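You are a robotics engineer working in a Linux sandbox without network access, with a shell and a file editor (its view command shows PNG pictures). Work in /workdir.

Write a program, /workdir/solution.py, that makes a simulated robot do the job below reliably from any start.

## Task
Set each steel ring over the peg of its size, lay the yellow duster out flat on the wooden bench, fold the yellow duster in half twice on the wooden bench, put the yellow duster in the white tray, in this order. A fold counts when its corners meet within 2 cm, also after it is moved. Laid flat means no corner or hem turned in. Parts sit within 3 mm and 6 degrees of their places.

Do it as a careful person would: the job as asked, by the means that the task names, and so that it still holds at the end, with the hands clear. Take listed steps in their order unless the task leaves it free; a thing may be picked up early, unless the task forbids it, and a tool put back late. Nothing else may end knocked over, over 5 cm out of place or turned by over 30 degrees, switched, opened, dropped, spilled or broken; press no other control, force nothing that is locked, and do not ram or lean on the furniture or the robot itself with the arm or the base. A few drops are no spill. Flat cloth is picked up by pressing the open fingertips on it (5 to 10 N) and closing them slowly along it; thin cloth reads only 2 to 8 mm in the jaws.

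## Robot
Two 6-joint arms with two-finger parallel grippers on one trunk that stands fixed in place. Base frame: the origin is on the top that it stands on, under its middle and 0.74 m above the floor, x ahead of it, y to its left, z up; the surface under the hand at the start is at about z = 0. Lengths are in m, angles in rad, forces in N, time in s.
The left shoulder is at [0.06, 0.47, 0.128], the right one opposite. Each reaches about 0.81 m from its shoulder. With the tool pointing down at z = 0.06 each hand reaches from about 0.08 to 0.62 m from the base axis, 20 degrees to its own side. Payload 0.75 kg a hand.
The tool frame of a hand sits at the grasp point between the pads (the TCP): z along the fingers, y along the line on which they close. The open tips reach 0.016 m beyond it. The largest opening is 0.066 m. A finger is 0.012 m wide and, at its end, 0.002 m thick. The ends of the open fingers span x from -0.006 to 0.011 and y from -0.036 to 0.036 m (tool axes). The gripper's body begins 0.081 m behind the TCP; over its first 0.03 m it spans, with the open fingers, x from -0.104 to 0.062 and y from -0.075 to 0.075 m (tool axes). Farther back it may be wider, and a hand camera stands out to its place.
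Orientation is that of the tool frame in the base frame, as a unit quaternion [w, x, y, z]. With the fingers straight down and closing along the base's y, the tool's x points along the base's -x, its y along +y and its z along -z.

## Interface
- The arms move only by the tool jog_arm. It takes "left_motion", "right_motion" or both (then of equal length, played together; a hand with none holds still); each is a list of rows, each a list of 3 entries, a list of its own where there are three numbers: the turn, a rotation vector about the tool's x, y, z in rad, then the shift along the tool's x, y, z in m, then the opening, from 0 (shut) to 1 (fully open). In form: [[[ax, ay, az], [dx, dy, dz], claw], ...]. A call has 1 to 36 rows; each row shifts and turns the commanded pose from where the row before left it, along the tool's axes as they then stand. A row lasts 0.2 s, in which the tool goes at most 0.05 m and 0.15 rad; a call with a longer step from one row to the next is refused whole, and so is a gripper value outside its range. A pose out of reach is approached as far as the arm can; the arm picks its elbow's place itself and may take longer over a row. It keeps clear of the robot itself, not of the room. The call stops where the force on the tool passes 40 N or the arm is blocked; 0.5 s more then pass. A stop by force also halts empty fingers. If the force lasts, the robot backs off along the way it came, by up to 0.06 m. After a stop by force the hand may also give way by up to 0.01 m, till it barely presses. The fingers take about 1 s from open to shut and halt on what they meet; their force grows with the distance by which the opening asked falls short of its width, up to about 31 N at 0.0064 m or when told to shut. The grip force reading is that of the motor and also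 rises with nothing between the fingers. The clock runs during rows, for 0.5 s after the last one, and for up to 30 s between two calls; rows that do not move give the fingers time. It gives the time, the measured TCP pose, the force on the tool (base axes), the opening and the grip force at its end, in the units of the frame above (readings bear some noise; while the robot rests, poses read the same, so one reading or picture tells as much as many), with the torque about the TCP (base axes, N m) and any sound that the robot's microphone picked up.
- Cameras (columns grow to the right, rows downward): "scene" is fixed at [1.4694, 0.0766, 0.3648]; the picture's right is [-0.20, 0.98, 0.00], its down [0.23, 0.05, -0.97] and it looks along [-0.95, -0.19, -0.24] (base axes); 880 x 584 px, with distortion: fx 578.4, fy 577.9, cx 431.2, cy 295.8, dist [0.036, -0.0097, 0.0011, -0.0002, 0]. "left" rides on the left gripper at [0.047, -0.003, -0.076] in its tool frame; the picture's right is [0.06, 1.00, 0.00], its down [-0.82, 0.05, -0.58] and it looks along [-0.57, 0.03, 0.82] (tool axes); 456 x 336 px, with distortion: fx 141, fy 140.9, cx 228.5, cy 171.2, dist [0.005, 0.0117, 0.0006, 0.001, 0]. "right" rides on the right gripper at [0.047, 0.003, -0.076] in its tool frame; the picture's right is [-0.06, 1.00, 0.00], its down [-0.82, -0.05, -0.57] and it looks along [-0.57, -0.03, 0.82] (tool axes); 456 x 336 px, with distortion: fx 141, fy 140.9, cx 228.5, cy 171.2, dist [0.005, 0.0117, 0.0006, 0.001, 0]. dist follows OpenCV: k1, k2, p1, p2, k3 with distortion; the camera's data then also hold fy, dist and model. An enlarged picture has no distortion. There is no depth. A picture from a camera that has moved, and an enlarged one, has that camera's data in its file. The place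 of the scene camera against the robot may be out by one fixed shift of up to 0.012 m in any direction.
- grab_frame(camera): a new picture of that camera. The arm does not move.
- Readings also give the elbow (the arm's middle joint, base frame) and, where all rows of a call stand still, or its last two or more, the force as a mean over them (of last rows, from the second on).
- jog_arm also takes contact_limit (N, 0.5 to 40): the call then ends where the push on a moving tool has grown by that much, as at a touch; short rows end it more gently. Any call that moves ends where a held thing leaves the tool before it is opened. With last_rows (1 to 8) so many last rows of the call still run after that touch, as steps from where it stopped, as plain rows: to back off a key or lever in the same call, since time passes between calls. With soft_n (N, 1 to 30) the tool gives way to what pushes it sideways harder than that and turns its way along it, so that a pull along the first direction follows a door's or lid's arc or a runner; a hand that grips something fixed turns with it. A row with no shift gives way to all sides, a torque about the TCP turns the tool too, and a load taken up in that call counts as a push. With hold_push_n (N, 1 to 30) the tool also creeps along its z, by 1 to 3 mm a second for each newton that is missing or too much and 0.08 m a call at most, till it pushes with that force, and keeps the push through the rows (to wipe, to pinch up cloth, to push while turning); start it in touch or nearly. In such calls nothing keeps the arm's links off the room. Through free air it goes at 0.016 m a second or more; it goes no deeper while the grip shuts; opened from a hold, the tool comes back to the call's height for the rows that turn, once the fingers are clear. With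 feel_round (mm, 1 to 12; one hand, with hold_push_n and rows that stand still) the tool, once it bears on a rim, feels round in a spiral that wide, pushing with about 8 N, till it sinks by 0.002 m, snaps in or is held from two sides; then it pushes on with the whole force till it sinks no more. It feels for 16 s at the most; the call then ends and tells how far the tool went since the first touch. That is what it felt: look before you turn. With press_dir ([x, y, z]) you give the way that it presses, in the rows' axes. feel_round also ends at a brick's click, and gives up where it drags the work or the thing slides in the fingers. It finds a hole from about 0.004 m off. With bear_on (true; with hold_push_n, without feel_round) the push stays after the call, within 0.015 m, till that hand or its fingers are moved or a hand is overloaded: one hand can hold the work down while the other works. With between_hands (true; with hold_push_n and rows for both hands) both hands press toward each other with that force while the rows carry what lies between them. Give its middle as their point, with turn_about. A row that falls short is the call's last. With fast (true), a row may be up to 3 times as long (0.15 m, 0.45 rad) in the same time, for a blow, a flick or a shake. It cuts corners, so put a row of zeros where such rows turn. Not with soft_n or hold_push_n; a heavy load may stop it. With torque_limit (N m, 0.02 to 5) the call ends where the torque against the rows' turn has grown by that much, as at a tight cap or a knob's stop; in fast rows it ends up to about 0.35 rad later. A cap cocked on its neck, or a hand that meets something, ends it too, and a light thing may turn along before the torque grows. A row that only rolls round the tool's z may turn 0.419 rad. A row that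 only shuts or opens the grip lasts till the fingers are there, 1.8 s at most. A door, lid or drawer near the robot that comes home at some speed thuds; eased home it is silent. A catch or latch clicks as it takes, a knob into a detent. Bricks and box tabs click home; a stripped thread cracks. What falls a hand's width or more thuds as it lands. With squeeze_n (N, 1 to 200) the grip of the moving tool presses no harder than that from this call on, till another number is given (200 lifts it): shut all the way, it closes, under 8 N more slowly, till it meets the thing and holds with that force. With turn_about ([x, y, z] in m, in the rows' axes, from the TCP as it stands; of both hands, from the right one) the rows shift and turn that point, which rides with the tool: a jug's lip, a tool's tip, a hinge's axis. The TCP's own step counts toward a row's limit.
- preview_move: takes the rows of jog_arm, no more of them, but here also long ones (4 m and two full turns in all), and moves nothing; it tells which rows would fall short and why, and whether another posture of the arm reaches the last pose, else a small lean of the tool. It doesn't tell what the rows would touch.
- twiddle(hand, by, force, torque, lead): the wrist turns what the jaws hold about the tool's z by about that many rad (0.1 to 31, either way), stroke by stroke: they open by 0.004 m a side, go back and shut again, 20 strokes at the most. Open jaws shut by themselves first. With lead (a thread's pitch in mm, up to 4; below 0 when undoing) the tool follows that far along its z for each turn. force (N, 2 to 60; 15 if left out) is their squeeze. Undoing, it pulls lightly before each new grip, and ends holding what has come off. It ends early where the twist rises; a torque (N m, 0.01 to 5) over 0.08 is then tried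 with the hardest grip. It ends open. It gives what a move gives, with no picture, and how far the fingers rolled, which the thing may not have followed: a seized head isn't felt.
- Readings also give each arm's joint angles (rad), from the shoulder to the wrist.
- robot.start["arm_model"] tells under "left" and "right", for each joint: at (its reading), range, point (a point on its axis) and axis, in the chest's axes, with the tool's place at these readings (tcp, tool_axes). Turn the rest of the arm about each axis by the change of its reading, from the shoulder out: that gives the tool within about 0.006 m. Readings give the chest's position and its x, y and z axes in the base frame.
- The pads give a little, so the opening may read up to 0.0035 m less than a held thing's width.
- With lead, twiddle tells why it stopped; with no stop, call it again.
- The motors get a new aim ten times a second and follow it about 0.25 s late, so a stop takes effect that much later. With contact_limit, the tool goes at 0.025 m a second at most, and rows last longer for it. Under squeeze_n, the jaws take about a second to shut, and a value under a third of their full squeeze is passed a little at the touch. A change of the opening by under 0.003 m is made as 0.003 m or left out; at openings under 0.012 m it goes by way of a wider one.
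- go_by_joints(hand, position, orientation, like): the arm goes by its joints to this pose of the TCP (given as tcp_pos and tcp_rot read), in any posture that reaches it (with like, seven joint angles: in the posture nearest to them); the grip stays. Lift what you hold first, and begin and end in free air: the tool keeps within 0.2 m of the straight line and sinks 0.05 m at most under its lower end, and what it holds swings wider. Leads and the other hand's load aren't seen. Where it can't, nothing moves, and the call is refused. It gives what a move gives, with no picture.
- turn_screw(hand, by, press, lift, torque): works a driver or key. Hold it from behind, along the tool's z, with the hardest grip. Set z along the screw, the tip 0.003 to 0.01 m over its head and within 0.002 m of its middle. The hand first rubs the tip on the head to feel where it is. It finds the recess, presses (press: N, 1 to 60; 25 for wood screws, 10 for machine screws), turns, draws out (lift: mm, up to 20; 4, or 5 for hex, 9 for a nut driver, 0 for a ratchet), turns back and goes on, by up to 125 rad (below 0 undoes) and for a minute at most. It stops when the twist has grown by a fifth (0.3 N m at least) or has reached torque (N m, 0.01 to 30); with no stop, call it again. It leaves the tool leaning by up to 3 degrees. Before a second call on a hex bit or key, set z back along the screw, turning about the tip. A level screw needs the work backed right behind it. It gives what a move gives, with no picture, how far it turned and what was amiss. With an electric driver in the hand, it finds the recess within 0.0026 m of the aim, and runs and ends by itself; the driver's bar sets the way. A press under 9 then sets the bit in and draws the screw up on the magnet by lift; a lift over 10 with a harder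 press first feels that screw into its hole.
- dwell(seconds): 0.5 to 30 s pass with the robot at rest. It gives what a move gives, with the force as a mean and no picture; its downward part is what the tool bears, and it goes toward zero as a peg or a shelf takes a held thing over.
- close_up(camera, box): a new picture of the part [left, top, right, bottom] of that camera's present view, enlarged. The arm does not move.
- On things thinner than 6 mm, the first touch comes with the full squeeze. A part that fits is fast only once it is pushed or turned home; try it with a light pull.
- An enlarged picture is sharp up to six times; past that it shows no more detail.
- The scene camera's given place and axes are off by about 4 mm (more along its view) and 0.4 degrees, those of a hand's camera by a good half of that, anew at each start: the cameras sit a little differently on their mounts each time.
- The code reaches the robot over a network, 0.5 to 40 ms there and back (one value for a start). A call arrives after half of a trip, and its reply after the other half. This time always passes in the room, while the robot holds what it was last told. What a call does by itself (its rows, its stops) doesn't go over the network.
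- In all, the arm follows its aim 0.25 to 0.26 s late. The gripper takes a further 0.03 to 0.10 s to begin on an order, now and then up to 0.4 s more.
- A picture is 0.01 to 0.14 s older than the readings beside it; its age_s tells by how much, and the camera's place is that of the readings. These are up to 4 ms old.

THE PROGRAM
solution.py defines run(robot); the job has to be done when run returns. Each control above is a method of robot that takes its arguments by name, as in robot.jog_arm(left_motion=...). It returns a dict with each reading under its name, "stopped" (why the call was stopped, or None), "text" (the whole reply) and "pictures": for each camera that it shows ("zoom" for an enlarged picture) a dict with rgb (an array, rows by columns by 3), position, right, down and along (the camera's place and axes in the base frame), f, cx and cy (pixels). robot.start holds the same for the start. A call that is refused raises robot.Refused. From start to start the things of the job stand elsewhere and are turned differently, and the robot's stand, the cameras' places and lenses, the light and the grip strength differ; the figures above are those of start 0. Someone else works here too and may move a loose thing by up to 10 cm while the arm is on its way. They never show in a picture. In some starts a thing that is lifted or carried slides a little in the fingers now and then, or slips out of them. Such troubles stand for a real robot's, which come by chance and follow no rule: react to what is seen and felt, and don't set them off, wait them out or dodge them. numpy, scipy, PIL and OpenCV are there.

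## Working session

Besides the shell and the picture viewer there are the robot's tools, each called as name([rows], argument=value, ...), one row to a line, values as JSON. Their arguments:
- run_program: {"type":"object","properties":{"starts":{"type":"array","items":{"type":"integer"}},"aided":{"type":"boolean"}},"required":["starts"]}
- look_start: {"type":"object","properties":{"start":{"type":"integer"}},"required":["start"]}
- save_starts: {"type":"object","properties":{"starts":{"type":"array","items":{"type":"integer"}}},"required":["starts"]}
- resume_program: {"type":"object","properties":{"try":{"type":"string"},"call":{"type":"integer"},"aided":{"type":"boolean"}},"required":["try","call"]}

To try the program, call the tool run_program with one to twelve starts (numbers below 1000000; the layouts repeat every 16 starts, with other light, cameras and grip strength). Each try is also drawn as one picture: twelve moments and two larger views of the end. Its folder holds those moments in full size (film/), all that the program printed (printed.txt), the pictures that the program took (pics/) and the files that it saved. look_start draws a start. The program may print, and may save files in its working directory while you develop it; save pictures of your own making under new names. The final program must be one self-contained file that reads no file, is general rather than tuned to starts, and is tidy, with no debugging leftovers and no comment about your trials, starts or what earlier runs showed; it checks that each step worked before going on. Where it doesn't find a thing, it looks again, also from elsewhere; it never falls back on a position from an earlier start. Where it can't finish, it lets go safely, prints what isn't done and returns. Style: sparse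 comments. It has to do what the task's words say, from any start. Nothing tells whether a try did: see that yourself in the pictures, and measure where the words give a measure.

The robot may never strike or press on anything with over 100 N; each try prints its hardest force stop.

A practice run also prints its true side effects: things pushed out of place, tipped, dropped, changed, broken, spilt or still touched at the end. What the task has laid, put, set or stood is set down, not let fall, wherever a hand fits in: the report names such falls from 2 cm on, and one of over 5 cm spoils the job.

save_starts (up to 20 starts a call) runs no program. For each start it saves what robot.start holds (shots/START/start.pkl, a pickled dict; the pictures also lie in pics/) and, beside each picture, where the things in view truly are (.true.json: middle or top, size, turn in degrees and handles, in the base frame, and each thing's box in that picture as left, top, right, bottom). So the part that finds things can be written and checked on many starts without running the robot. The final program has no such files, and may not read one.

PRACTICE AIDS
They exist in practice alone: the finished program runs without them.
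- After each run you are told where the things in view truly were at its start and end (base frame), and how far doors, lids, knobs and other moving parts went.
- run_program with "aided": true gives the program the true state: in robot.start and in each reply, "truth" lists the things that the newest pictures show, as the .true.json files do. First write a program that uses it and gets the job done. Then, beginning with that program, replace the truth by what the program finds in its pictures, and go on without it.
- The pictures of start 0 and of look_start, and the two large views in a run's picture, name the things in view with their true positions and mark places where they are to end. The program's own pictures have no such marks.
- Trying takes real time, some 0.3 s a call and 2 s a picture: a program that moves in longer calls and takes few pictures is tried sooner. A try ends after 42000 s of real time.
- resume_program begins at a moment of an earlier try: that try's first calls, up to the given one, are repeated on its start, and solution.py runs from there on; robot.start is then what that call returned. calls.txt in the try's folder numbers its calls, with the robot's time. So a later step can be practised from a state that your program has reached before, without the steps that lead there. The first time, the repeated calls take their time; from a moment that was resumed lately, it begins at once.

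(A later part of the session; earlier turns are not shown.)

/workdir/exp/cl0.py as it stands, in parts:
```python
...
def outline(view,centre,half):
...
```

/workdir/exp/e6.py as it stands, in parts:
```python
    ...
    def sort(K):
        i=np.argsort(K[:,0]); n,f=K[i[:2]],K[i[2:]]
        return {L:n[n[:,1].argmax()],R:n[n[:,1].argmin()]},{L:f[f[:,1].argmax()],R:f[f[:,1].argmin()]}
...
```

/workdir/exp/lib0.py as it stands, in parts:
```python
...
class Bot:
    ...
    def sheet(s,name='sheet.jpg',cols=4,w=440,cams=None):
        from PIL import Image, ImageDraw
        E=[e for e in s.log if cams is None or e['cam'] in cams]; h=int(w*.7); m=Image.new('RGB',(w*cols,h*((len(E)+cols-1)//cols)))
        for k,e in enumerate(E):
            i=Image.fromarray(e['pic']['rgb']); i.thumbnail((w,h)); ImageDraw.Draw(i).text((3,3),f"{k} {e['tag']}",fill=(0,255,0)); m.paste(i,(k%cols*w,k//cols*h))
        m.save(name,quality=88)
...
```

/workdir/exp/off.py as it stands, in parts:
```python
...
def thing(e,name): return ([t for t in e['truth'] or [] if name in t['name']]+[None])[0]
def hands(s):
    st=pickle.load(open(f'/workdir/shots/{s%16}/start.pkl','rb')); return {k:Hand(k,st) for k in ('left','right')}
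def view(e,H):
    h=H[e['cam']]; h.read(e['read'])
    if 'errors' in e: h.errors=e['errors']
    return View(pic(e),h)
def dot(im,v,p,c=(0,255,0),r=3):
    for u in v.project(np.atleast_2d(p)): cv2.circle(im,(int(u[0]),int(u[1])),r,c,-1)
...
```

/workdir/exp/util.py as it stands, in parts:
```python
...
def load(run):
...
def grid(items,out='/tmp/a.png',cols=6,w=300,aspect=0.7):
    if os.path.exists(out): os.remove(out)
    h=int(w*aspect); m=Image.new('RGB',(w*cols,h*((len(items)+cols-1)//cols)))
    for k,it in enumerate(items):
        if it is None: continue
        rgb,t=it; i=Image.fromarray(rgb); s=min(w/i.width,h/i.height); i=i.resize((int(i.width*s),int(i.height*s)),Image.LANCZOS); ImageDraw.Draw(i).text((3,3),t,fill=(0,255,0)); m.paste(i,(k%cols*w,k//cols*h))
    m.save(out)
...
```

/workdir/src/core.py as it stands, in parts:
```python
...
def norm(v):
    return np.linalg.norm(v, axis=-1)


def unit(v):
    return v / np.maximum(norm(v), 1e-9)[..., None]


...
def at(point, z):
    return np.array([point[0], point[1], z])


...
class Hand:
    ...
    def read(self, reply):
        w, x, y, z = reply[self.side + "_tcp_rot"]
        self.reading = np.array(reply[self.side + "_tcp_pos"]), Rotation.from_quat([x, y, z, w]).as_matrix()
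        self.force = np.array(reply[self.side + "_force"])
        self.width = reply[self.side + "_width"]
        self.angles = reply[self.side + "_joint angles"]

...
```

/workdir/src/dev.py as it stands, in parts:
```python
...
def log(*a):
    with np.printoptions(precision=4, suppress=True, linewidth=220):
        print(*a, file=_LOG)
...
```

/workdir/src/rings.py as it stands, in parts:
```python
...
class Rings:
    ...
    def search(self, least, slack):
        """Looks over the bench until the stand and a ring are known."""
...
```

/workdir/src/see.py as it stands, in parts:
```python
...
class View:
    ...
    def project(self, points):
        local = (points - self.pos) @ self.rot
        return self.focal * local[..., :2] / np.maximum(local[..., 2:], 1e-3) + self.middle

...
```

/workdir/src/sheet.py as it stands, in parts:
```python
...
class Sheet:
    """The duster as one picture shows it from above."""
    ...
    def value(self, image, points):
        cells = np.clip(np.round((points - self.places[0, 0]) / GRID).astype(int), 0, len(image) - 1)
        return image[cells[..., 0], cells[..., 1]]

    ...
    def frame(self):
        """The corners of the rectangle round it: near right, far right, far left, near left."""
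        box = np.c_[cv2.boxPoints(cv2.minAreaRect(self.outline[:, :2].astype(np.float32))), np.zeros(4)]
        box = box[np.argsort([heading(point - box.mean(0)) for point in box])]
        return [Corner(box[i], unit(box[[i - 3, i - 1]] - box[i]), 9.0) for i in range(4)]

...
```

```bash
cd /workdir; cat > exp/tips2.py <<'E'
import sys,re,ast,numpy as np
def state(l):
    c=np.array(ast.literal_eval(re.search(r'own (\[\[.*?\]\])',l).group(1)),float); m=(c[0]+c[2])/2
    return {k:(int(c[k,2]),int(205.5-np.linalg.norm((c[k]-m)[:2]))) for k in (1,3)}
for run in sys.argv[1:]:
    seq={1:[],3:[]}; touched=set()
    for l in open(run+'/log.txt'):
        if l.startswith('SHEET'): cur=re.match(r'SHEET t=(\d+) folds (\d)',l)
        if l.startswith('DUSTER sheet') and cur.group(2)=='0' and float(l.split()[3])>.92:
            s=state(l)
            for k in s:
                t='(%d,%d)'%s[k]
                if seq[k] and seq[k][-1].startswith('('): seq[k][-1]=seq[k][-1].split('>')[0]+'>'+t
                else: seq[k].append(t)
        if l.startswith('PINCH'): kind=l.split()[1]; ok='OK' in l; side=l.split()[2]
        if 'corners from tips' in l and ok:
            c=np.array(ast.literal_eval(l.split('tips')[1].strip())); k=np.linalg.norm(c,axis=1).argmin()
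            for j in seq:
                if j==k and np.linalg.norm(c[k])<45 and not kind.startswith('fold'): seq[j].append(kind[0].upper()+('r' if c[k,2]>8 else 'd'))
                elif not seq[j] or seq[j][-1]!='.' and seq[j][-1].startswith('('): seq[j].append('.')
    for k in seq: print(run.split('start')[-1],k,''.join(seq[k])[:200].replace('.P','P'))
E
python3 exp/tips2.py runs/025_start{82,83,84,86,87,88} runs/023_start{77,75,73}
```

```text
82 1 .(1,2)Pd(17,19).(1,8).(1,6)>(1,6).(1,10)>(1,10).(1,10)>(1,10)Pd(18,22)>(18,22).(1,38).
82 3 .Ad(11,13).(1,3)Pd(11,14)Pr(1,19)>(10,11)Pr(7,12)>(7,8)Pr(5,11)>(1,16).(6,9)>(3,5)Pr(7,5)Pr
83 1 .Ad(7,16)>(11,9).(1,5)Pd(9,15).(1,23).(1,21)>(1,20).(1,20)>(1,21).Ad(9,31)>(15,18)
83 3 .Fd(8,7)>(8,7)Pr(1,3).(5,0)Pd(9,12)Pr(9,11)>(7,8)Pd(4,11)>(1,13).(9,17)>(5,12)
84 1 .Ar(10,9)>(7,4).(3,2)Pr(15,14)>(4,5).(1,3)Pd(18,22)>(11,6).(1,1)Pd(18,20)>(11,8).(1,3)Pd(11,16)>(12,5).
84 3 .(3,5)>(3,5)Pr(1,2).(1,0)>(1,0)Pr(3,-5).(1,-3)>(1,-4)Pd(10,2).(1,-2)>(1,-2)Pd(11,5).(1,17)>(1,17).
86 1 .(1,7)>(1,7)Pd(12,27).(1,23).(1,27)>(1,27).(1,24)>(1,24).(1,24)>(1,24)Pd(14,29)>(14,31)Pr(11,25).(1,31)
86 3 .Ar(11,5)>(11,5).(1,2)Pr(3,4)Pd(1,10)>(1,7)Pd(3,14)>(6,10)Pr(5,13)>(1,16).(7,15)>(5,6).(7,4)Pr(6,2)
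87 1 .Td(15,14).(1,8)>(1,8).(1,7)>(1,7).(1,8)>(1,8).Ad
87 3 Fd(1,7)Pd(8,18)>(9,10)Pd(8,13)>(8,6)Pr(6,10)>(7,5).
88 1 .(1,5)>(1,0)Pd(8,15).(1,16).Ad(1,12)>(1,8).(1,10).(1,8)>(1,7)Pd
88 3 .Ar(1,7)>(1,13).(1,5)Pd(9,18)Pd(7,39)>(7,43)Pd(11,21)Pd(12,20)>(12,20).
77 1 .(1,9)>(1,8).Ad(1,48)>(1,54).(1,46)>(1,53).(1,49)>(1,54).(1,48)>(1,52).
77 3 .Ad(10,18)>(9,8)Pr(13,18)>(5,8)Pr(6,11)>(4,7)Pd(1,7)>(1,10)Pd(1,10)>(1,4)Pd
75 1 .(6,4)>(6,4)Pr(1,0)>(1,1)Pd(1,8)>(1,3).Tr(1,-3)>(1,0).
75 3 .Ad(8,27)>(8,27).(1,22)>(1,26).(1,27)>(1,24).Fd(1,6)>(1,5).
73 1 Fd(10,0)>(9,0).(10,-4)>(10,-4)Pr(7,2)>(2,0).TdTr(3,33)>(17,27).
73 3 .Td(1,30)>(1,21).Td(2,50)>(1,45).(14,10)>(14,10).FdFr(1,7)>(1,4).
```

```bash
cd /workdir; grep -E "^DUSTER hang pair|^DUSTER hang apex" runs/023_start77/log.txt | tail -5 | cut -c1-200; echo; grep -E "^DUSTER hang pair" runs/025_start86/log.txt | head -6 | cut -c1-200; echo;  grep -E "^DUSTER hang pair" runs/025_start84/log.txt | head -6 | cut -c1-200; cat exp/util.py | head -30
```

```text
DUSTER hang pair open 0.12 top 0.354 own [[545, 226, 349], [558, 213, 84], [561, -43, 55], [557, -43, 333]] sides [266 258 278 270] diag [399 357]
DUSTER hang pair open 0.09 top 0.356 own [[550, 211, 337], [559, 214, 87], [537, -48, 52], [557, -43, 328]] sides [250 265 277 254] diag [385 352]
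DUSTER hang pair open 0.17 top 0.356 own [[551, 208, 344], [548, 208, 90], [552, -38, 45], [556, -37, 328]] sides [254 250 283 246] diag [387 342]
DUSTER hang pair open 0.17 top 0.353 own [[543, 221, 344], [566, 213, 90], [575, -43, 44], [560, -38, 323]] sides [255 260 279 260] diag [401 343]
DUSTER hang pair open 0.13 top 0.351 own [[547, 209, 340], [528, 210, 87], [532, -48, 47], [559, -36, 325]] sides [254 261 280 246] diag [390 344]

DUSTER hang pair open 0.1 top 0.348 own [[552, -61, 59], [557, -42, 329], [559, 208, 328], [546, 221, 62]] sides [271 250 267 282] diag [380 375]
DUSTER hang pair open 0.15 top 0.346 own [[549, -56, 340], [576, -38, 69], [560, 224, 61], [557, 220, 346]] sides [273 263 285 276] diag [395 379]
DUSTER hang pair open 0.13 top 0.35 own [[554, -39, 324], [572, -36, 71], [551, 226, 59], [561, 202, 322]] sides [254 263 264 241] diag [375 346]
DUSTER hang pair open 0.07 top 0.349 own [[546, -56, 336], [556, -45, 69], [547, 226, 55], [556, 211, 333]] sides [267 272 279 267] diag [398 368]
DUSTER hang pair open 0.12 top 0.348 own [[546, -59, 338], [565, -48, 70], [563, 217, 54], [556, 212, 335]] sides [269 265 281 271] diag [396 371]
DUSTER hang pair open 0.14 top 0.352 own [[545, -43, 68], [548, -44, 317], [556, 203, 328], [572, 200, 64]] sides [249 247 265 245] diag [358 352]

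DUSTER hang pair open 0.17 top 0.358 own [[592, -40, 49], [598, 246, 72], [555, 229, 342], [556, -50, 337]] sides [287 274 279 290] diag [399 400]
DUSTER hang pair open 0.15 top 0.363 own [[550, -53, 331], [559, 217, 355], [570, 245, 73], [572, -30, 57]] sides [271 284 275 276] diag [395 387]
DUSTER hang pair open 0.18 top 0.359 own [[608, -43, 55], [594, 238, 72], [552, 228, 343], [553, -51, 333]] sides [282 274 279 284] diag [399 392]
DUSTER hang pair open 0.13 top 0.364 own [[554, -48, 327], [560, 213, 342], [607, 256, 80], [571, -16, 48]] sides [261 270 276 281] diag [395 373]
DUSTER hang pair open 0.17 top 0.358 own [[594, -38, 51], [573, 245, 73], [552, 230, 343], [564, -37, 329]] sides [285 271 268 280] diag [399 381]
DUSTER hang pair open 0.12 top 0.362 own [[554, -48, 327], [560, 212, 341], [589, 255, 73], [567, -19, 55]] sides [260 273 275 274] diag [397 368]
import pickle, cv2, numpy as np, sys, glob, os
from PIL import Image, ImageDraw
def load(run):
    if not run.startswith('/'): run='/workdir/runs/'+run
    L=[]
    with open(run+'/log.pkl','rb') as f:
        while True:
            try: e=pickle.load(f)
            except Exception: break
            L.append(e)
    return L
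def pic(e):
    return dict(e['pic'],rgb=cv2.imdecode(np.frombuffer(e['png'],np.uint8),1))
def grid(items,out='/tmp/a.png',cols=6,w=300,aspect=0.7):
    if os.path.exists(out): os.remove(out)
    h=int(w*aspect); m=Image.new('RGB',(w*cols,h*((len(items)+cols-1)//cols)))
    for k,it in enumerate(items):
        if it is None: continue
        rgb,t=it; i=Image.fromarray(rgb); s=min(w/i.width,h/i.height); i=i.resize((int(i.width*s),int(i.height*s)),Image.LANCZOS); ImageDraw.Draw(i).text((3,3),t,fill=(0,255,0)); m.paste(i,(k%cols*w,k//cols*h))
    m.save(out)
if __name__=='__main__':
    # util.py cols w tagregex runs...
    import re
    cols,w,rx=int(sys.argv[1]),int(sys.argv[2]),sys.argv[3]; items=[]
    for r in sys.argv[4:]:
        r=os.path.basename(r.rstrip('/'))
        row=[(pic(e)['rgb'],f"{r.split('start')[-1]}:{e['n']} {e['tag']}") for e in load(r) if re.search(rx,e['tag']+'#'+str(e['n'])+'#'+e['cam'])]
        items+=row+([None]*(-len(row)%cols) if len(row)>cols//2 else [])
    grid(items,cols=cols,w=w)
```

```bash
cd /workdir
cat exp/off.py; cat exp/sub.py; cat exp/mock.py | head -150
```

```text
"""offline helpers: exec(open('/workdir/exp/off.py').read())"""
import sys,time,os,pickle,json; sys.path.insert(0,'/workdir/exp')
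from util import *
def log(*a): pass
exec(open('/workdir/src/core.py').read()+open('/workdir/src/see.py').read()+open('/workdir/src/sheet.py').read())
NM={'eight':8,'twelve':12,'sixteen':16,'twenty':20,'twenty-four':24,'thirty':30}
def truth(e): return {NM[t['name'].split()[0]]:t for t in e['truth'] or [] if 'setting ring' in t['name']}
def thing(e,name): return ([t for t in e['truth'] or [] if name in t['name']]+[None])[0]
def hands(s):
    st=pickle.load(open(f'/workdir/shots/{s%16}/start.pkl','rb')); return {k:Hand(k,st) for k in ('left','right')}
def view(e,H):
    h=H[e['cam']]; h.read(e['read'])
    if 'errors' in e: h.errors=e['errors']
    return View(pic(e),h)
def dot(im,v,p,c=(0,255,0),r=3):
    for u in v.project(np.atleast_2d(p)): cv2.circle(im,(int(u[0]),int(u[1])),r,c,-1)
def drawn(v,s,scale=1):
    im=cv2.resize(v.rgb,None,fx=scale,fy=scale)
    cv2.polylines(im,[(v.project(s.outline)*scale).astype(np.int32)],True,(255,0,255),1)
    for c in s.corners:
        u=(v.project(c.tip)*scale).astype(int); w=(v.project(c.tip+c.inward*.02)*scale).astype(int); cv2.line(im,tuple(map(int,u)),tuple(map(int,w)),(0,0,255),2); cv2.putText(im,f'{c.flaw:.1f}',tuple(map(int,u)),0,.6,(0,0,0),2)
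    return im
def middle_of(v): return v.ground(np.array(v.rgb.shape[1::-1])/2.,0.)
np.set_printoptions(precision=4,suppress=True,linewidth=200)
def sub(path, old, new, n=1):
    s=open(path).read(); assert s.count(old)==n,(path,old,s.count(old)); open(path,'w').write(s.replace(old,new))
def between(path, a, b, new):
    s=open(path).read(); i=s.index(a); j=s.index(b,i) if b else len(s); open(path,'w').write(s[:i]+new+s[j:])
C,S,H,R,K,D=[f'/workdir/src/{n}.py' for n in ('core','see','sheet','rings','cloth','dev')]
"""Kinematic stand-in with a crude renderer for smoke tests: python3 exp/mock.py START"""
import sys, os, pickle, json, numpy as np, importlib.util, cv2
from scipy.spatial.transform import Rotation as Rot
class Refused(Exception): pass
NM={'eight':8,'twelve':12,'sixteen':16,'twenty':20,'twenty-four':24,'thirty':30}
OD=dict(zip((30,24,20,16,12,8),(.0534,.0473,.0423,.0373,.0322,.0272))); PP=dict(zip((30,24,20,16,12,8),(0,.0611,.1167,.1673,.2128,.2533)))
class Robot:
    Refused=Refused
    def __init__(s,n):
        s.start=pickle.load(open(f'/workdir/shots/{n%16}/start.pkl','rb')); T={}
        for c in ('scene','left','right'):
            d=json.load(open(f'/workdir/shots/{n%16}/pics/000_{c}.true.json'))
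            for t in (d if isinstance(d,list) else d.get('things',d)): T[t['name']]=t
        T.setdefault('ring stand',dict(name='ring stand',centre=[.53,-.3,.02]))
        s.start['truth']=list(T.values()); s.t=0; s.calls=0; s.pics=0; s.T=T
        s.rings={NM[t['name'].split()[0]]:t for t in T.values() if 'setting ring' in t['name']}; s.sy=[t for t in T.values() if 'ring stand' in t['name']][0]['centre'][1]
        s.p={h:np.array(s.start[h+'_tcp_pos']) for h in('left','right')}; s.R={}; s.w={h:.066 for h in s.p}; s.held={}; s.m={}
        for h in s.p:
            w,x,y,z=s.start[h+'_tcp_rot']; R=s.R[h]=Rot.from_quat([x,y,z,w]).as_matrix(); c=s.start['pictures'][h]
            s.m[h]=((c['position']-s.p[h])@R,R.T@np.c_[c['right'],c['down'],c['along']])
        s.cloth=np.array([t for t in T.values() if 'yellow duster' in t['name']][0]['own_corners'])
        s.state=0; s.was={h:False for h in s.p}; s.tray=np.array(T.get('duster tray',dict(centre=[.595,s.sy+.65]))['centre'][:2])
        c=s.cloth.mean(0); s.cloth=c+np.array([[-.09,.04,0],[0,-.08,0],[.07,0,0],[.02,.09,0]])
    def cloth_step(s):
        shut={h:s.w[h]<.005 and h not in s.held for h in s.p}; L,R=[s.p[h]+.016*s.R[h][:,2] for h in s.p]; y=s.sy+.385; a=.1445; st=s.state
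        opened=s.was['left'] and not shut['left']; s.was=shut; P=None
        if st==0 and shut['left'] and L[1]>.36 and L[2]<.08: P=[L[:2],L[:2]+[-.06,-.3],L[:2]+[0,-.37],L[:2]+[.07,-.3]]
        elif st==1 and opened: P=[R[:2]-[0,.02],[.37,y+.01],L[:2]]
        elif st==2 and opened: P=[[.15,y-.1],[.36,y-a],[.36,y+a],[.18,y+.1]]
        elif st==3 and opened: P=[[.15,y-a],[.439,y-a],[.439,y+a],[.15,y+a]]
        elif st==4 and opened: P=[[.2,.05-a],[.345,.05-a],[.345,.05+a],[.2,.05+a]]
        elif st==5 and opened: P=[[.187,-.02],[.333,-.02],[.333,.11],[.187,.11]]
        elif st==6 and opened: P=s.tray+np.array([[-1,-1],[1,-1],[1,1],[-1,1]])*.072
        if P is not None: s.state+=1; s.cloth=np.c_[np.array(P),np.zeros(len(P))]
    def reply(s,**k):
        s.cloth_step()
        r={a:b for a,b in s.start.items() if a!='pictures'}; r.update(time=s.t,stopped=None,text='',pictures={})
        for h in s.p:
            q=Rot.from_matrix(s.R[h]).as_quat(); r[h+'_tcp_pos']=s.p[h].tolist(); r[h+'_tcp_rot']=[q[3],*q[:3]]; r[h+'_width']=max(s.w[h],OD[s.held[h][0]]-.001 if h in s.held else .0035)
            r[h+'_force']=[0,0,12. if s.p[h][2]<.0175 and not s.held else 0]
        r.update(k); s.calls+=1; return r
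    def jog_arm(s,left_motion=None,right_motion=None,**o):
        if left_motion and right_motion: assert len(left_motion)==len(right_motion)
        k=3 if o.get('fast') else 1; json.dumps([left_motion,right_motion,o])
        for h,m in (('left',left_motion),('right',right_motion)):
            if not m: continue
            assert 1<=len(m)<=36; n=len(m)
            for a,d,g in m:
                assert np.linalg.norm(d)<=.05*k and 0<=g<=1 and np.linalg.norm(a)<=.15*k,(a,d,g)
                s.p[h]=s.p[h]+s.R[h]@d; s.R[h]=s.R[h]@Rot.from_rotvec(a).as_matrix(); s.w[h]=g*.066
                w=s.p[h]-.2*s.R[h][:,2]-[.06,.47 if h=='left' else -.47,.128]
                if np.linalg.norm(w)>.607: print('FAR',h,s.p[h].round(3),np.linalg.norm(w).round(3),round(s.t,1))
                if h in s.held:
                    b,l=s.held[h]; c=s.p[h]+s.R[h]@l
                    if s.w[h]>OD[b]: del s.held[h]; c[2]=.0333 if c[2]>.025 else .007
                    s.rings[b]['centre']=c.tolist()
                else:
                    for b,t in s.rings.items():
                        l=(t['centre']-s.p[h])@s.R[h]
                        if s.w[h]<OD[b] and np.linalg.norm(l-[0,0,.01])<.012: s.held[h]=(b,l)
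        s.t+=n*.2+.5; return s.reply()
    def go_by_joints(s,**k):
        json.dumps(k); h=k["hand"]; w,x,y,z=k["orientation"]; s.p[h]=np.array(k["position"]); s.R[h]=Rot.from_quat([x,y,z,w]).as_matrix(); return s.reply()
    def dwell(s,seconds): s.t+=seconds; return s.reply()
    def close_up(s,camera,box):
        c=s.start['pictures'][camera]; H,W=c['rgb'].shape[:2]; assert 0<=box[0]<box[2]<=W and 0<=box[1]<box[3]<=H,box
        s.pics+=1
        if camera=='scene': return dict(pictures={'zoom':c},text='',stopped=None,truth=s.reply()['truth'])
        k=W/(box[2]-box[0]); f=c['f']*k; m=(np.array([c['cx'],c['cy']])-box[:2])*k; pos=s.p[camera]+s.R[camera]@s.m[camera][0]; R=s.R[camera]@s.m[camera][1]
        im=np.zeros((H,W,3),np.uint8); im[:]=(180,135,95); a=np.linspace(0,6.283,48); C=np.c_[np.cos(a),np.sin(a),0*a]
        def poly(P,col,hull=False):
            q=(np.array(P)-pos)@R
            if q[:,2].min()<.02:
                q=np.array([p for a,b in zip(q,np.roll(q,-1,0)) for p in ([a] if a[2]>=.02 else [])+([a+(b-a)*(.02-a[2])/(b[2]-a[2])] if (a[2]-.02)*(b[2]-.02)<0 else [])])
                if len(q)<3: return
            u=((f*q[:,:2]/q[:,2:]+m)*16).astype(np.int32); cv2.fillPoly(im,[cv2.convexHull(u) if hull else u],col,cv2.LINE_AA,4)
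        for x in np.arange(.365,.69,.033): poly([[x,s.sy-.035,.01],[x+.034,s.sy-.035,.01],[x+.034,s.sy+.195,.01],[x,s.sy+.195,.01]],(130,75,78)); poly([[x,s.sy-.03,.026],[x+.034,s.sy-.03,.026],[x+.034,s.sy+.03,.026],[x,s.sy+.03,.026]],(200,140,85))
        for q in np.ndindex(4,4): poly(np.c_[s.tray-.11+(np.array([[0,0],[1,0],[1,1],[0,1]])+q)*.055,[.022]*4],(230,228,225))
        poly(s.cloth*[1,1,0],(215,185,50),True)
        for b in OD: p=np.array([.41+PP[b],s.sy,0]); r=b/2000-.0005; poly(np.r_[p+C*r+[0,0,.0263],p+C*r+[0,0,.0415]],(70,70,72),True)
        for b,t in sorted(s.rings.items(),key=lambda x:x[1]['centre'][2]):
            p=np.array(t['centre'])+[0,0,.007]; poly(p+C*(OD[b]/2-.0004),(225,225,228)); poly(p+C*(b/2000+.0004),(90,70,60))
        im=np.clip(im+np.random.normal(0,2,im.shape),0,255).astype(np.uint8)
        return dict(text='',stopped=None,truth=s.reply()['truth'],pictures={'zoom':dict(rgb=im,position=pos.tolist(),right=R[:,0],down=R[:,1],along=R[:,2],f=f,cx=m[0],cy=m[1])})
if __name__=='__main__':
    import time
    for n in map(int,sys.argv[1:]):
        d=f'/tmp/mock/000_start{n}'; os.system(f'rm -rf {d}'); os.makedirs(d); os.chdir(d); t0=time.time()
        sp=importlib.util.spec_from_file_location('sol','/workdir/solution.py'); m=importlib.util.module_from_spec(sp); sp.loader.exec_module(m)
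        r=Robot(n); getattr(m,'DEV',{})['once']=1; m.run(r); print(n,'time',round(r.t),'calls',r.calls,'pics',r.pics,'cpu',round(time.time()-t0),'rings',len(r.rings),'cloth state',r.state)
```

```bash
cd /workdir; cat > exp/blunt.py <<'E'
exec(open('/workdir/exp/off.py').read())
def square(sheet, guess):
    tip, edges = guess.tip, guess.edges
    for band in (0.02, 0.008):
        lines=[]
        for along, aside in (edges, edges[::-1]):
            runs, depths = (sheet.outline - tip) @ along, (sheet.outline - tip) @ aside
            near = (runs > 0.025) & (runs < 0.075) & (abs(depths) < band) & (sheet.value(sheet.hidden, sheet.outline) == 0)
            if near.sum() < 15: return None
            lines.append(np.median(depths[near]) * aside)
        tip = tip + sum(lines)
    inward = unit(edges.sum(0))
    close = sheet.outline[norm(sheet.outline - tip) < 0.05]
    return tip, ((close - tip) @ inward).min()
rows=[]; items=[]
for run in sys.argv[1:]:
    s=int(run.split('start')[-1]); H=hands(s); fr=None
    for e in load(os.path.basename(run)):
        try:
            if e['tag']=='over0': v=view(e,H); T=thing(e,'yellow duster'); c=np.array(T['own_corners']); sh=Sheet(v,at(c.mean(0),0),0.3); fr=sh.frame(); area=sh.area
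            if e['tag'].startswith('zoom0') and area>.93:
                k=int(e['tag'].split()[1]); v=view(e,H); z=Sheet(v,fr[k].tip+.03*fr[k].inward,0.09); r=square(z,fr[k])
                j=norm(c-fr[k].tip).argmin(); m=(c[0]+c[2])/2; short=205.5-1000*norm((c[j]-m)[:2]) if j%2 else 411-1000*norm((c[0]-c[2])[:2])
                n=z.near(fr[k].tip,.04)
                if r: rows.append((j%2,int(c[j,2]*1000),int(short),round(r[1]*1000),k,s,e['n'],round(n.parts[3],1) if n else 9,*((r[0]-c[j])[:2]*1000).round())); items.append((rows[-1],v,r[0],c[j]))
        except Trouble: pass
pickle.dump(rows,open('/tmp/blunt.pkl','wb'))
R=np.array(rows)
for t in (1,0):
    for name,m in (('flat s<8',(R[:,1]<=3)&(R[:,2]<8)),('flat 8-14',(R[:,1]<=3)&(R[:,2]>=8)&(R[:,2]<15)),('flat s>15',(R[:,1]<=3)&(R[:,2]>=15)),('z4-7',(R[:,1]>3)&(R[:,1]<8)),('z>=8',R[:,1]>=8)):
        q=R[m&(R[:,0]==t)]; print(t,name,len(q),'blunt',np.sort(q[:,3]).astype(int).tolist()[::max(1,len(q)//20)],'rough',np.percentile(q[:,7],[10,50,90]) if len(q) else '')
sel=[it for it in items if it[0][0]==1]; sel.sort(key=lambda it:(it[0][1]>3,it[0][2])); sel=sel[::max(1,len(sel)//40)][:40]; out=[]
for r,v,p,c in sel:
    im=v.rgb.copy(); dot(im,v,p,(0,0,255),1); dot(im,v,c,(255,0,0),1); u=v.project(p).astype(int); a,b=np.clip(u[0]-70,0,456-140),np.clip(u[1]-70,0,336-140); out.append((np.ascontiguousarray(im[b:b+140,a:a+140]),'z%d s%d b%d'%r[1:4]))
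grid(out,cols=8,w=190,aspect=1)
E
python3 exp/blunt.py runs/025_start{80,82,83,84,85,86,87,88,90,93}
```

```text
1 flat s<8 41 blunt [1, 2, 2, 3, 4, 4, 4, 4, 4, 5, 5, 5, 5, 6, 6, 6, 6, 7, 9, 10, 12] rough [0.2 0.5 1. ]
1 flat 8-14 20 blunt [4, 6, 6, 8, 9, 9, 9, 10, 11, 11, 11, 11, 12, 12, 13, 13, 13, 14, 15, 17] rough [0.39 0.8  1.54]
1 flat s>15 24 blunt [11, 11, 11, 11, 11, 12, 12, 12, 12, 12, 13, 13, 13, 13, 13, 13, 13, 14, 14, 15, 16, 16, 17, 22] rough [0.3  0.7  0.87]
1 z4-7 23 blunt [2, 3, 4, 5, 5, 5, 6, 6, 8, 8, 8, 8, 8, 12, 12, 12, 13, 13, 14, 15, 15, 15, 20] rough [0.7  1.3  2.98]
1 z>=8 66 blunt [0, 4, 5, 6, 6, 7, 7, 8, 9, 10, 10, 10, 11, 11, 12, 12, 12, 13, 14, 14, 15, 16] rough [0.4 1.2 1.7]
0 flat s<8 83 blunt [-1, 0, 1, 2, 2, 3, 3, 3, 4, 4, 4, 4, 4, 5, 5, 5, 5, 6, 6, 7, 8] rough [0.32 0.6  0.98]
0 flat 8-14 12 blunt [4, 4, 4, 4, 5, 5, 5, 5, 5, 5, 6, 9] rough [0.41 0.7  0.99]
0 flat s>15 6 blunt [4, 5, 8, 9, 9, 9] rough [0.75 1.5  2.1 ]
0 z4-7 21 blunt [-8, -3, -2, 1, 1, 2, 3, 3, 3, 4, 4, 4, 5, 5, 5, 5, 5, 7, 7, 10, 10] rough [0.6 0.8 1.3]
0 z>=8 52 blunt [-10, -8, -5, -4, -3, -2, -2, 1, 1, 2, 3, 3, 3, 4, 4, 5, 5, 6, 6, 6, 6, 7, 9, 9, 10, 11] rough [0.6 0.9 3. ]
```

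View /tmp/a.png

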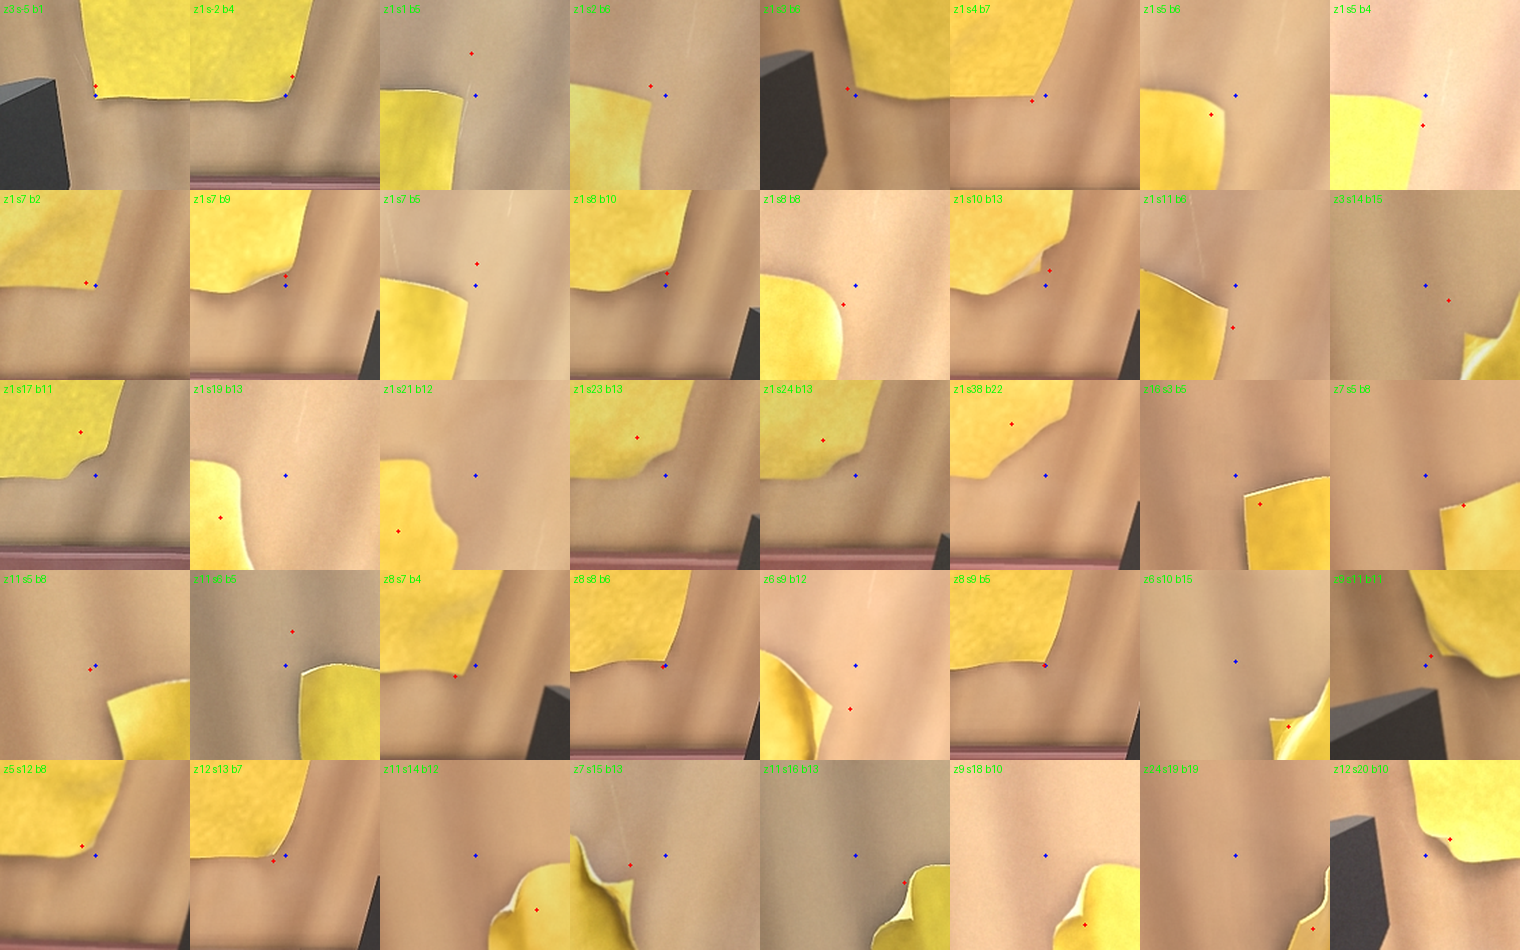

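```bash
cd /workdir; grep -E "pegs|MARKS|TROUBLE|errors|survey miss|PLACED|OVER|   peg " runs/025_start89/log.txt | head -32 | cut -c1-210; echo; grep -E "pegs|MARKS|TROUBLE|errors|PLACED|OVER|GRASP|SEATED" runs/025_start81/log.txt | head -60 | cut -c1-190
```

```text
   survey misses [0.095 0.095] 1
   pegs {24: 0.76, 20: 0.66, 16: 0.67, 12: 0.67, 8: 0.67}
   survey misses [0.095 0.095] 1
MARKS stand None {30: [-1.0, -3.0, 6.0]}
   errors left [0. 0. 0. 0. 0. 0. 0. 0. 0. 0. 0. 0. 0. 0. 0.]
   errors right [ 0.   1.7  1.2 -6.7  5.9  0.1  0.   0.  -0.3 -0.   0.2  0.   0.  -0.   0.1]
   survey misses [0.0924 0.1256] 3
   pegs {24: 0.77, 20: 0.73, 16: 0.72, 12: 0.67, 8: 0.56}
   survey misses [0.1487 0.5351] 8
MARKS stand [ 0.3236 -0.2064  0.043  -0.0346] {30: [-9.0, 4.0, 6.0], 20: [-19.0, -3.0, 4.0], 16: [-25.0, -13.0, -8.0]}
   errors left [0. 0. 0. 0. 0. 0. 0. 0. 0. 0. 0. 0. 0. 0. 0.]
   errors right [-0.   3.1  2.3 10.  12.8 -0.1 -0.  -0.  -0.5 -0.4  0.7 -0.   0.  -0.   0.1]
   survey misses [0.3452 1.4838] 10
   pegs {24: 0.81, 20: 0.73, 16: 0.69, 12: 0.72, 8: 0.62}
   survey misses [0.3478 1.4784] 10
MARKS stand [ 0.3309 -0.2083  0.043   0.0406] {30: [-35.0, 3.0, 3.0], 20: [-25.0, -12.0, 3.0], 16: [-25.0, -4.0, -6.0], 8: [-31.0, -8.0, 2.0]}
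   errors left [0. 0. 0. 0. 0. 0. 0. 0. 0. 0. 0. 0. 0. 0. 0.]
   errors right [ -0.    5.3   0.4  -3.6  20.  -76.1  -0.   -0.   -0.9  -1.6   0.2  -1.7   0.2   0.4  -0.2]
   survey misses [1.0896 1.505 ] 14
   pegs {30: 0.38, 24: 0.78, 20: 0.79, 16: 0.78, 12: 0.75, 8: 0.59}
   survey misses [1.0904 1.5074] 14
MARKS stand [ 0.3454 -0.2023  0.0431  0.0173] {30: [-13.0, 1.0, 1.0], 20: [-5.0, -6.0, -2.0], 16: [-6.0, -2.0, -7.0], 8: [-10.0, -6.0, -2.0], 24: [-7.0, -7.0, -1.0]}
   errors left [0. 0. 0. 0. 0. 0. 0. 0. 0. 0. 0. 0. 0. 0. 0.]
   errors right [  0.   11.2   3.3 -18.2  -9.2 -57.7  -0.    0.   -2.6  -1.1  -3.9  -1.3  -3.4  -0.    0.5]
   survey misses [0.8637 1.7524] 18
   pegs {}
   survey misses [0.8645 1.7528] 18
MARKS stand [ 0.3493 -0.2019  0.0431  0.0097] {30: [-6.0, -1.0, -1.0], 20: [-1.0, -5.0, -2.0], 16: [-2.0, -3.0, -5.0], 8: [-5.0, -5.0, -3.0], 24: [-3.0, -5.0, -4.0]}
   errors left [ -2.3   2.9   2.2   1.4   8.7 -28.3  -0.5  -1.1  -0.1  -0.1   0.4  -0.5  -0.2  -0.2   0.2]
   errors right [ -1.2  11.3   3.4 -23.7 -14.1 -52.3   0.5   1.1  -2.3  -1.4  -1.8  -1.1  -3.3  -0.2   0.5]
   survey misses [0.8752 1.8742] 22
   pegs {}

   pegs {30: 0.81, 24: 0.82, 20: 0.75, 16: 0.68, 12: 0.73, 8: 0.71}
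MARKS stand [ 0.411  -0.2961  0.043  -0.019 ] {30: [3.0, -0.0, 2.0], 20: [0.0, 5.0, -4.0], 16: [2.0, 2.0, -2.0], 8: [1.0, -4.0, 5.0]}
   errors left [0. 0. 0. 0. 0. 0. 0. 0. 0. 0. 0. 0. 0. 0. 0.]
   errors right [ 0.  -0.7 -0.1 10.6  6.3  1.2 -0.  -0.   0.4 -0.2 -0.1  0.  -0.  -0.  -0.1]
   pegs {}
MARKS stand [ 0.4075 -0.3005  0.043  -0.0147] {30: [-2.0, -5.0, 1.0], 20: [-4.0, 1.0, -4.0], 16: [-2.0, -1.0, -3.0], 8: [-4.0, -8.0, 3.0], 24: [-5.0, 3.0, 1.0]}
   errors left [0. 0. 0. 0. 0. 0. 0. 0. 0. 0. 0. 0. 0. 0. 0.]
   errors right [-0.  -2.4  0.1  2.1 18.7 -5.7  0.  -0.   0.3 -0.2 -1.7 -0.2 -0.5  0.2 -0.1]
   pegs {20: 0.85, 16: 0.81, 12: 0.79, 8: 0.71}
MARKS stand [ 0.4057 -0.2996  0.043  -0.0005] {30: [-7.0, -1.0, 2.0], 20: [-6.0, 0.0, -2.0], 16: [-6.0, 1.0, -1.0], 8: [-8.0, -1.0, 3.0], 24: [-7.0, 3.0, -0.0], 12: [-8.0, 1.0, 3.0]}
   errors left [0. 0. 0. 0. 0. 0. 0. 0. 0. 0. 0. 0. 0. 0. 0.]
   errors right [ -0.   -3.6   1.5   6.9  24.5 -18.8   0.    0.    0.6   2.   -4.6  -0.4  -1.5  -0.1   0.2]
   pegs {}
MARKS stand [ 0.4073 -0.298   0.043  -0.0026] {30: [-5.0, 1.0, 2.0], 20: [-4.0, 2.0, -2.0], 16: [-4.0, 2.0, -1.0], 8: [-6.0, 0.0, 4.0], 24: [-4.0, 4.0, 0.0], 12: [-6.0, 2.0, 4.0]}
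   errors left [0. 0. 0. 0. 0. 0. 0. 0. 0. 0. 0. 0. 0. 0. 0.]
   errors right [ -0.   -2.    0.2   6.9  21.5 -16.7   0.    0.    0.6   1.4  -5.9  -0.3  -2.   -0.2   0.2]
   pegs {}
MARKS stand [ 0.4073 -0.2972  0.043  -0.0014] {30: [-5.0, 3.0, 0.0], 20: [-4.0, 3.0, -2.0], 16: [-4.0, 3.0, -0.0], 8: [-6.0, 1.0, 4.0], 24: [-5.0, 5.0, 0.0], 12: [-6.0, 3.0, 4.0]}
   errors left [-4.5  0.4  0.5 -1.7 11.6 18.1 -0.4 -0.4 -0.   0.1  0.2  0.4 -0.1 -0.1  0.1]
   errors right [  1.5  -1.8  -0.    6.6  22.1 -16.6   0.4   0.4   0.6   1.5  -5.9  -0.3  -2.   -0.2   0.1]
   pegs {}
MARKS stand [ 0.4059 -0.2964  0.043   0.002 ] {30: [-7.0, 5.0, 0.0], 20: [-6.0, 3.0, -2.0], 16: [-6.0, 4.0, -0.0], 8: [-9.0, 3.0, 4.0], 24: [-7.0, 6.0, 0.0], 12: [-8.0, 5.0, 4.0]}
   errors left [-2.3 -0.6  0.6 -5.7 20.3 16.6  0.3 -0.2  0.2 -0.  -0.3  0.4 -0.5 -0.1  0.1]
   errors right [  4.1  -2.    0.    7.4  22.6 -17.1  -0.3   0.2   0.5   1.5  -6.1  -0.3  -1.9  -0.1   0.1]
GRASP right 20 [ 0.3625 -0.2324  0.017 ] tilt 0 swing 20 tool 0 err [-6.5  2.6 -0. ] 0
OVER 20 [0.3 1.  9. ] 0
PLACED 20 score 0.95 off [-0.3  0.6] z 40.8 tilt 0.7 true [  0.3   0.  -10. ] 0
GRASP right 24 [ 0.4257 -0.0877  0.0138] tilt 16 swing 40 tool -16 err [-7.3  3.3  0.8] 16
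OVER 24 [ 0.9  1.  10. ] 1
PLACED 24 score 0.95 off [-0.5  0.1] z 41.0 tilt 0.6 true [  0.9   0.  -10. ] 0
GRASP right 16 [ 0.5393 -0.1872  0.0171] tilt 0 swing 0 tool 0 err [-6.7  3.8  0.1] 0
OVER 16 [ 0.7 -1.  10. ] 0
PLACED 16 score 0.94 off [ 0.  -0.3] z 40.9 tilt 1.0 true [  0.7   0.  -10. ] 0
GRASP right 30 [ 0.6096 -0.0476  0.007 ] tilt 0 swing 0 tool 28 err [-7.4  4.4 -0. ] 0
OVER 30 [ 1.  2. 12.] 1
PLACED 30 score 0.95 off [-0.6  0. ] z 39.9 tilt 0.4 true [  1.   0. -10.] 0
GRASP right 12 [ 0.7071 -0.1571  0.007 ] tilt 0 swing -20 tool 39 err [-6.9  4.9  0. ] 0
GRASP right 12 [ 0.2601 -0.0415  0.0071] tilt 0 swing 0 tool 5 err [-6.9  2.5  0.1] 0
OVER 12 [ 1.2  0.  10. ] 0
PLACED 12 score 0.35 off [6.1 3.5] z 51.5 tilt 34.5 true [8.2 2.  0. ] 56
TROUBLE the 12 mm ring is not where it was
GRASP right 8 [ 0.6978 -0.067   0.0071] tilt 0 swing 0 tool 48 err [-8.2  4.   0.1] 0
GRASP right 8 [ 0.2614 -0.0433  0.0071] tilt 0 swing 0 tool 14 err [-7.6  1.7  0.1] 0
OVER 8 [ 1.7 -1.  12. ] 1
PLACED 8 score 0.92 off [-1.   0.6] z 40.6 tilt 0.6 true [  0.7   0.  -10. ] 0
   pegs {30: 0.76, 24: 0.9, 20: 0.92, 16: 0.87, 12: 0.24, 8: 0.61}
MARKS stand [ 0.4049 -0.2967  0.043   0.0039] {}
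   errors left [-3.4 -0.6  0.5 -5.9 20.1 16.5  0.2 -0.2 -0.1  0.1 -0.6  0.4 -0.5 -0.1  0.2]
   errors right [  4.8   1.3  -2.4   6.6  25.7 -16.8  -0.2   0.2   0.2   2.7  -6.6  -0.4  -2.    0.2  -0.3]
   pegs {}
MARKS stand [ 0.4049 -0.2967  0.043   0.0039] {}
   errors left [-3.4 -0.6  0.5 -5.9 20.1 16.5  0.2 -0.2 -0.1  0.1 -0.6  0.4 -0.5 -0.1  0.2]
   errors right [  4.8   1.3  -2.4   6.6  25.7 -16.8  -0.2   0.2   0.2   2.7  -6.6  -0.4  -2.    0.2  -0.3]
   pegs {}
MARKS stand [ 0.4049 -0.2967  0.043   0.0039] {}
   errors left [-3.4 -0.6  0.5 -5.9 20.1 16.5  0.2 -0.2 -0.1  0.1 -0.6  0.4 -0.5 -0.1  0.2]
   errors right [  4.8   1.3  -2.4   6.6  25.7 -16.8  -0.2   0.2   0.2   2.7  -6.6  -0.4  -2.    0.2  -0.3]
   pegs {}
MARKS stand [ 0.4049 -0.2967  0.043   0.0039] {}
   errors left [-3.4 -0.6  0.5 -5.9 20.1 16.5  0.2 -0.2 -0.1  0.1 -0.6  0.4 -0.5 -0.1  0.2]
```

```bash
cd /workdir; grep -n -B28 -A22 "PLACED 12" runs/025_start81/log.txt | grep -vE "ease|survey" | cut -c1-200 | head -44; python3 exp/util.py 4 440 '^(survey#(0|2|5|8)#|peg12|placed12|ring12)' runs/025_start81 runs/025_start89 >/dev/null; grep -E "pic .* survey" runs/025_start89/log.txt | head -4; grep -E "TROUBLE|   peg " runs/025_start89/log.txt | head -12
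```

```text
275-  [597s t=151.7 #144] R [0.252, -0.037, 0.038, 1.131, 0.095, 0.025] e [6.4, -5.1, -5.1][0, -17, -26] F [1.0, -0.4, 1.0] w 52.0
277-  [600s t=152.6 #145] R [0.252, -0.037, 0.024, 1.131, 0.095, 0.025] e [5.6, -4.2, -3.2][0, -15, -23] F [0.8, 1.0, 3.1] w 52.0
278-  [603s t=153.7 #146] R [0.252, -0.037, 0.024, 1.131, 0.095, 0.025] e [5.6, -4.3, -3.8][0, -15, -20] F [-0.2, -0.9, 4.1] w 32.0
279-  [607s t=154.7 #147] R [0.252, -0.037, 0.059, 1.131, 0.095, 0.025] e [1.8, -10.6, -21.9][0, -53, -22] F [0.3, -0.1, -6.2] w 32.0
280-  [610s t=155.4 #148] R [0.252, -0.037, 0.077, 1.131, 0.095, 0.025] e [2.5, -9.2, -21.8][1, -53, -22] F [0.7, -0.8, -4.5] w 32.0
281-  [622s t=158.8 #149] R [0.647, -0.287, 0.118, 0.302, 0.279, -0.0] e [-1.1, -5.1, -4.2][13, -19, -18] F [-15.4, -5.1, -3.5] w 32.0
282-  pic 43 right peg12
283-   peg [-0.0965  0.3058  0.    ] 0.71
285-HELD 12 score 0.73 was [-0.1 -2.1 13.3] 4.6 seen [ 0.3  0.2 13.1] 4.1 lean [  2.3 -10.6] relerr [-0.4  0.5  0.3] ringz 0.3 tilt 11
286-  [631s t=160.8 #151] R [0.617, -0.293, 0.072, 0.302, 0.086, 0.008] e [-1.6, -5.6, -4.0][5, -13, -21] F [-13.9, -4.7, -2.2] w 32.0
287-  [634s t=161.5 #152] R [0.619, -0.291, 0.071, 0.298, 0.087, 0.021] e [-1.5, -5.3, -4.9][8, -16, -24] F [-15.2, -4.7, -2.0] w 32.0
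289-OVER 12 [ 1.2  0.  10. ] 0
290-  [637s t=162.3 #153] R [0.619, -0.291, 0.063, 0.298, 0.087, 0.021] e [1.9, -4.2, 1.3][8, -2, -24] F [2.6, 0.5, 1.6] w 32.0
291-   sunk [ 3.4963  1.3476 -2.6855  3.4735 10.7965 -2.819 ]
292-  [642s t=163.0 #154] R [0.619, -0.291, 0.057, 0.298, 0.087, 0.021] e [3.1, -3.8, 5.7][8, 2, -23] F [5.5, 1.5, 8.7] w 32.0
293-   sunk [ 4.6961  1.7553 -4.3052  3.404  15.0605 -1.4623]
294-  [646s t=163.8 #155] R [0.619, -0.291, 0.052, 0.298, 0.087, 0.021] e [5.2, -2.9, 8.7][8, 14, -23] F [6.9, 2.5, 10.6] w 32.0
295-   sunk [ 6.8008  2.6615 -6.365   3.3166 27.2013 -1.4007]
296-  [651s t=164.5 #156] R [0.619, -0.291, 0.048, 0.298, 0.087, 0.021] e [4.4, -3.4, 6.4][8, 10, -22] F [4.4, 0.8, 7.3] w 30.3
297-   sunk [  6.0049   2.1583 -12.645    3.1736  23.2639  -0.7575]
298-  [655s t=165.2 #157] R [0.619, -0.291, 0.044, 0.298, 0.087, 0.021] e [4.5, -3.4, 10.2][8, 10, -22] F [4.8, 1.5, 10.6] w 29.9
299-   sunk [  6.1047   2.1589 -12.8451   3.1732  23.2642  -0.7563]
300-  [662s t=166.6 #158] R [0.619, -0.291, 0.044, 0.298, 0.087, 0.021] e [4.1, -3.1, 10.4][6, 9, -20] F [-5.5, -0.7, 0.4] w 43.9
301-  [666s t=167.9 #159] R [0.61, -0.298, 0.119, 0.303, 0.2, -0.0] e [0.8, -2.5, -16.1][5, -29, -15] F [15.0, 4.1, 2.1] w 43.9
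302-  pic 44 right placed12
303:PLACED 12 score 0.35 off [6.1 3.5] z 51.5 tilt 34.5 true [8.2 2.  0. ] 56
304-  [673s t=169.8 #161] R [0.617, -0.295, 0.143, 0.305, 0.16, -0.0] e [0.1, -5.0, -3.1][-2, -12, -19] F [-15.5, -5.2, -3.3] w 66.0
305-  pic 45 right ring12
306-  pic 46 right ring12
307-TROUBLE the 12 mm ring is not where it was
308-  [682s t=172.4 #164] R [0.657, -0.093, 0.096, 0.563, 0.68, -0.0] e [0.4, -4.6, -11.6][11, -24, -20] F [-13.6, -10.0, -1.7] w 66.0
309-  pic 47 right ring8
310-   ring 8 [ 0.698  -0.067   0.0149] 0 0.89
313-GRASP right 8 [ 0.6978 -0.067   0.0071] tilt 0 swing 0 tool 48 err [-8.2  4.   0.1] 0
314-  [693s t=175.0 #166] R [0.691, -0.068, 0.038, 0.552, 0.852, 0.015] e [1.2, -6.2, -20.0][28, -33, -38] F [13.7, 8.7, -1.9] w 46.9
315-  [696s t=176.0 #167] R [0.69, -0.065, 0.052, 0.536, 0.873, 0.038] e [0.8, -7.9, -29.9][31, -49, -42] F [12.8, 7.6, -3.3] w 46.9
317-  [701s t=177.9 #168] R [0.695, -0.066, 0.078, 0.555, 0.908, 0.015] e [1.9, -5.9, -25.5][35, -41, -43] F [15.7, 9.0, -3.1] w 46.9
318-  [705s t=179.0 #169] R [0.69, -0.065, 0.057, 0.528, 0.881, 0.043] e [1.5, -8.4, -24.2][34, -41, -47] F [8.9, 5.2, -2.1] w 46.9
320-  [710s t=180.8 #170] R [0.695, -0.065, 0.073, 0.552, 0.9, 0.02] e [1.8, -7.1, -29.2][33, -46, -42] F [15.9, 10.3, -2.0] w 46.9
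321-  [713s t=181.9 #171] R [0.69, -0.064, 0.061, 0.53, 0.886, 0.042] e [1.0, -8.8, -30.6][34, -44, -41] F [7.9, 3.2, -3.2] w 46.9
323-  [717s t=182.8 #172] R [0.69, -0.064, 0.046, 0.53, 0.886, 0.042] e [2.3, -7.7, -17.8][33, -30, -40] F [11.3, 6.5, -0.5] w 46.9
324-  [721s t=183.9 #173] R [0.69, -0.064, 0.034, 0.53, 0.886, 0.042] e [2.3, -7.6, -11.4][32, -24, -42] F [6.7, 3.9, 0.4] w 46.9
325-  [724s t=184.6 #174] R [0.69, -0.064, 0.027, 0.53, 0.886, 0.042] e [2.4, -7.3, -8.0][32, -21, -40] F [-4.4, -3.7, 2.3] w 46.9
  pic 0 right survey
  pic 4 right survey
  pic 13 right survey
  pic 16 right survey
   peg [ 3.0525 -1.3264  0.    ] 0.68
   peg [1.3756 0.9028 0.    ] 0.66
   peg [-0.0587 -0.0272  0.    ] 0.82
   peg [-2.4372 -0.6078  0.    ] 0.57
   peg [-0.7355  0.299   0.    ] 0.55
   peg [-0.2288  0.4977  0.    ] 0.57
   peg [0.4728 0.8336 0.    ] 0.7
   peg [-0.2977  0.5194  0.    ] 0.64
   peg [-0.8549 -0.4061  0.    ] 0.81
   peg [0.3813 0.6295 0.    ] 0.63
   peg [0.5289 0.5152 0.    ] 0.68
   peg [0.518  1.3184 0.    ] 0.59
```

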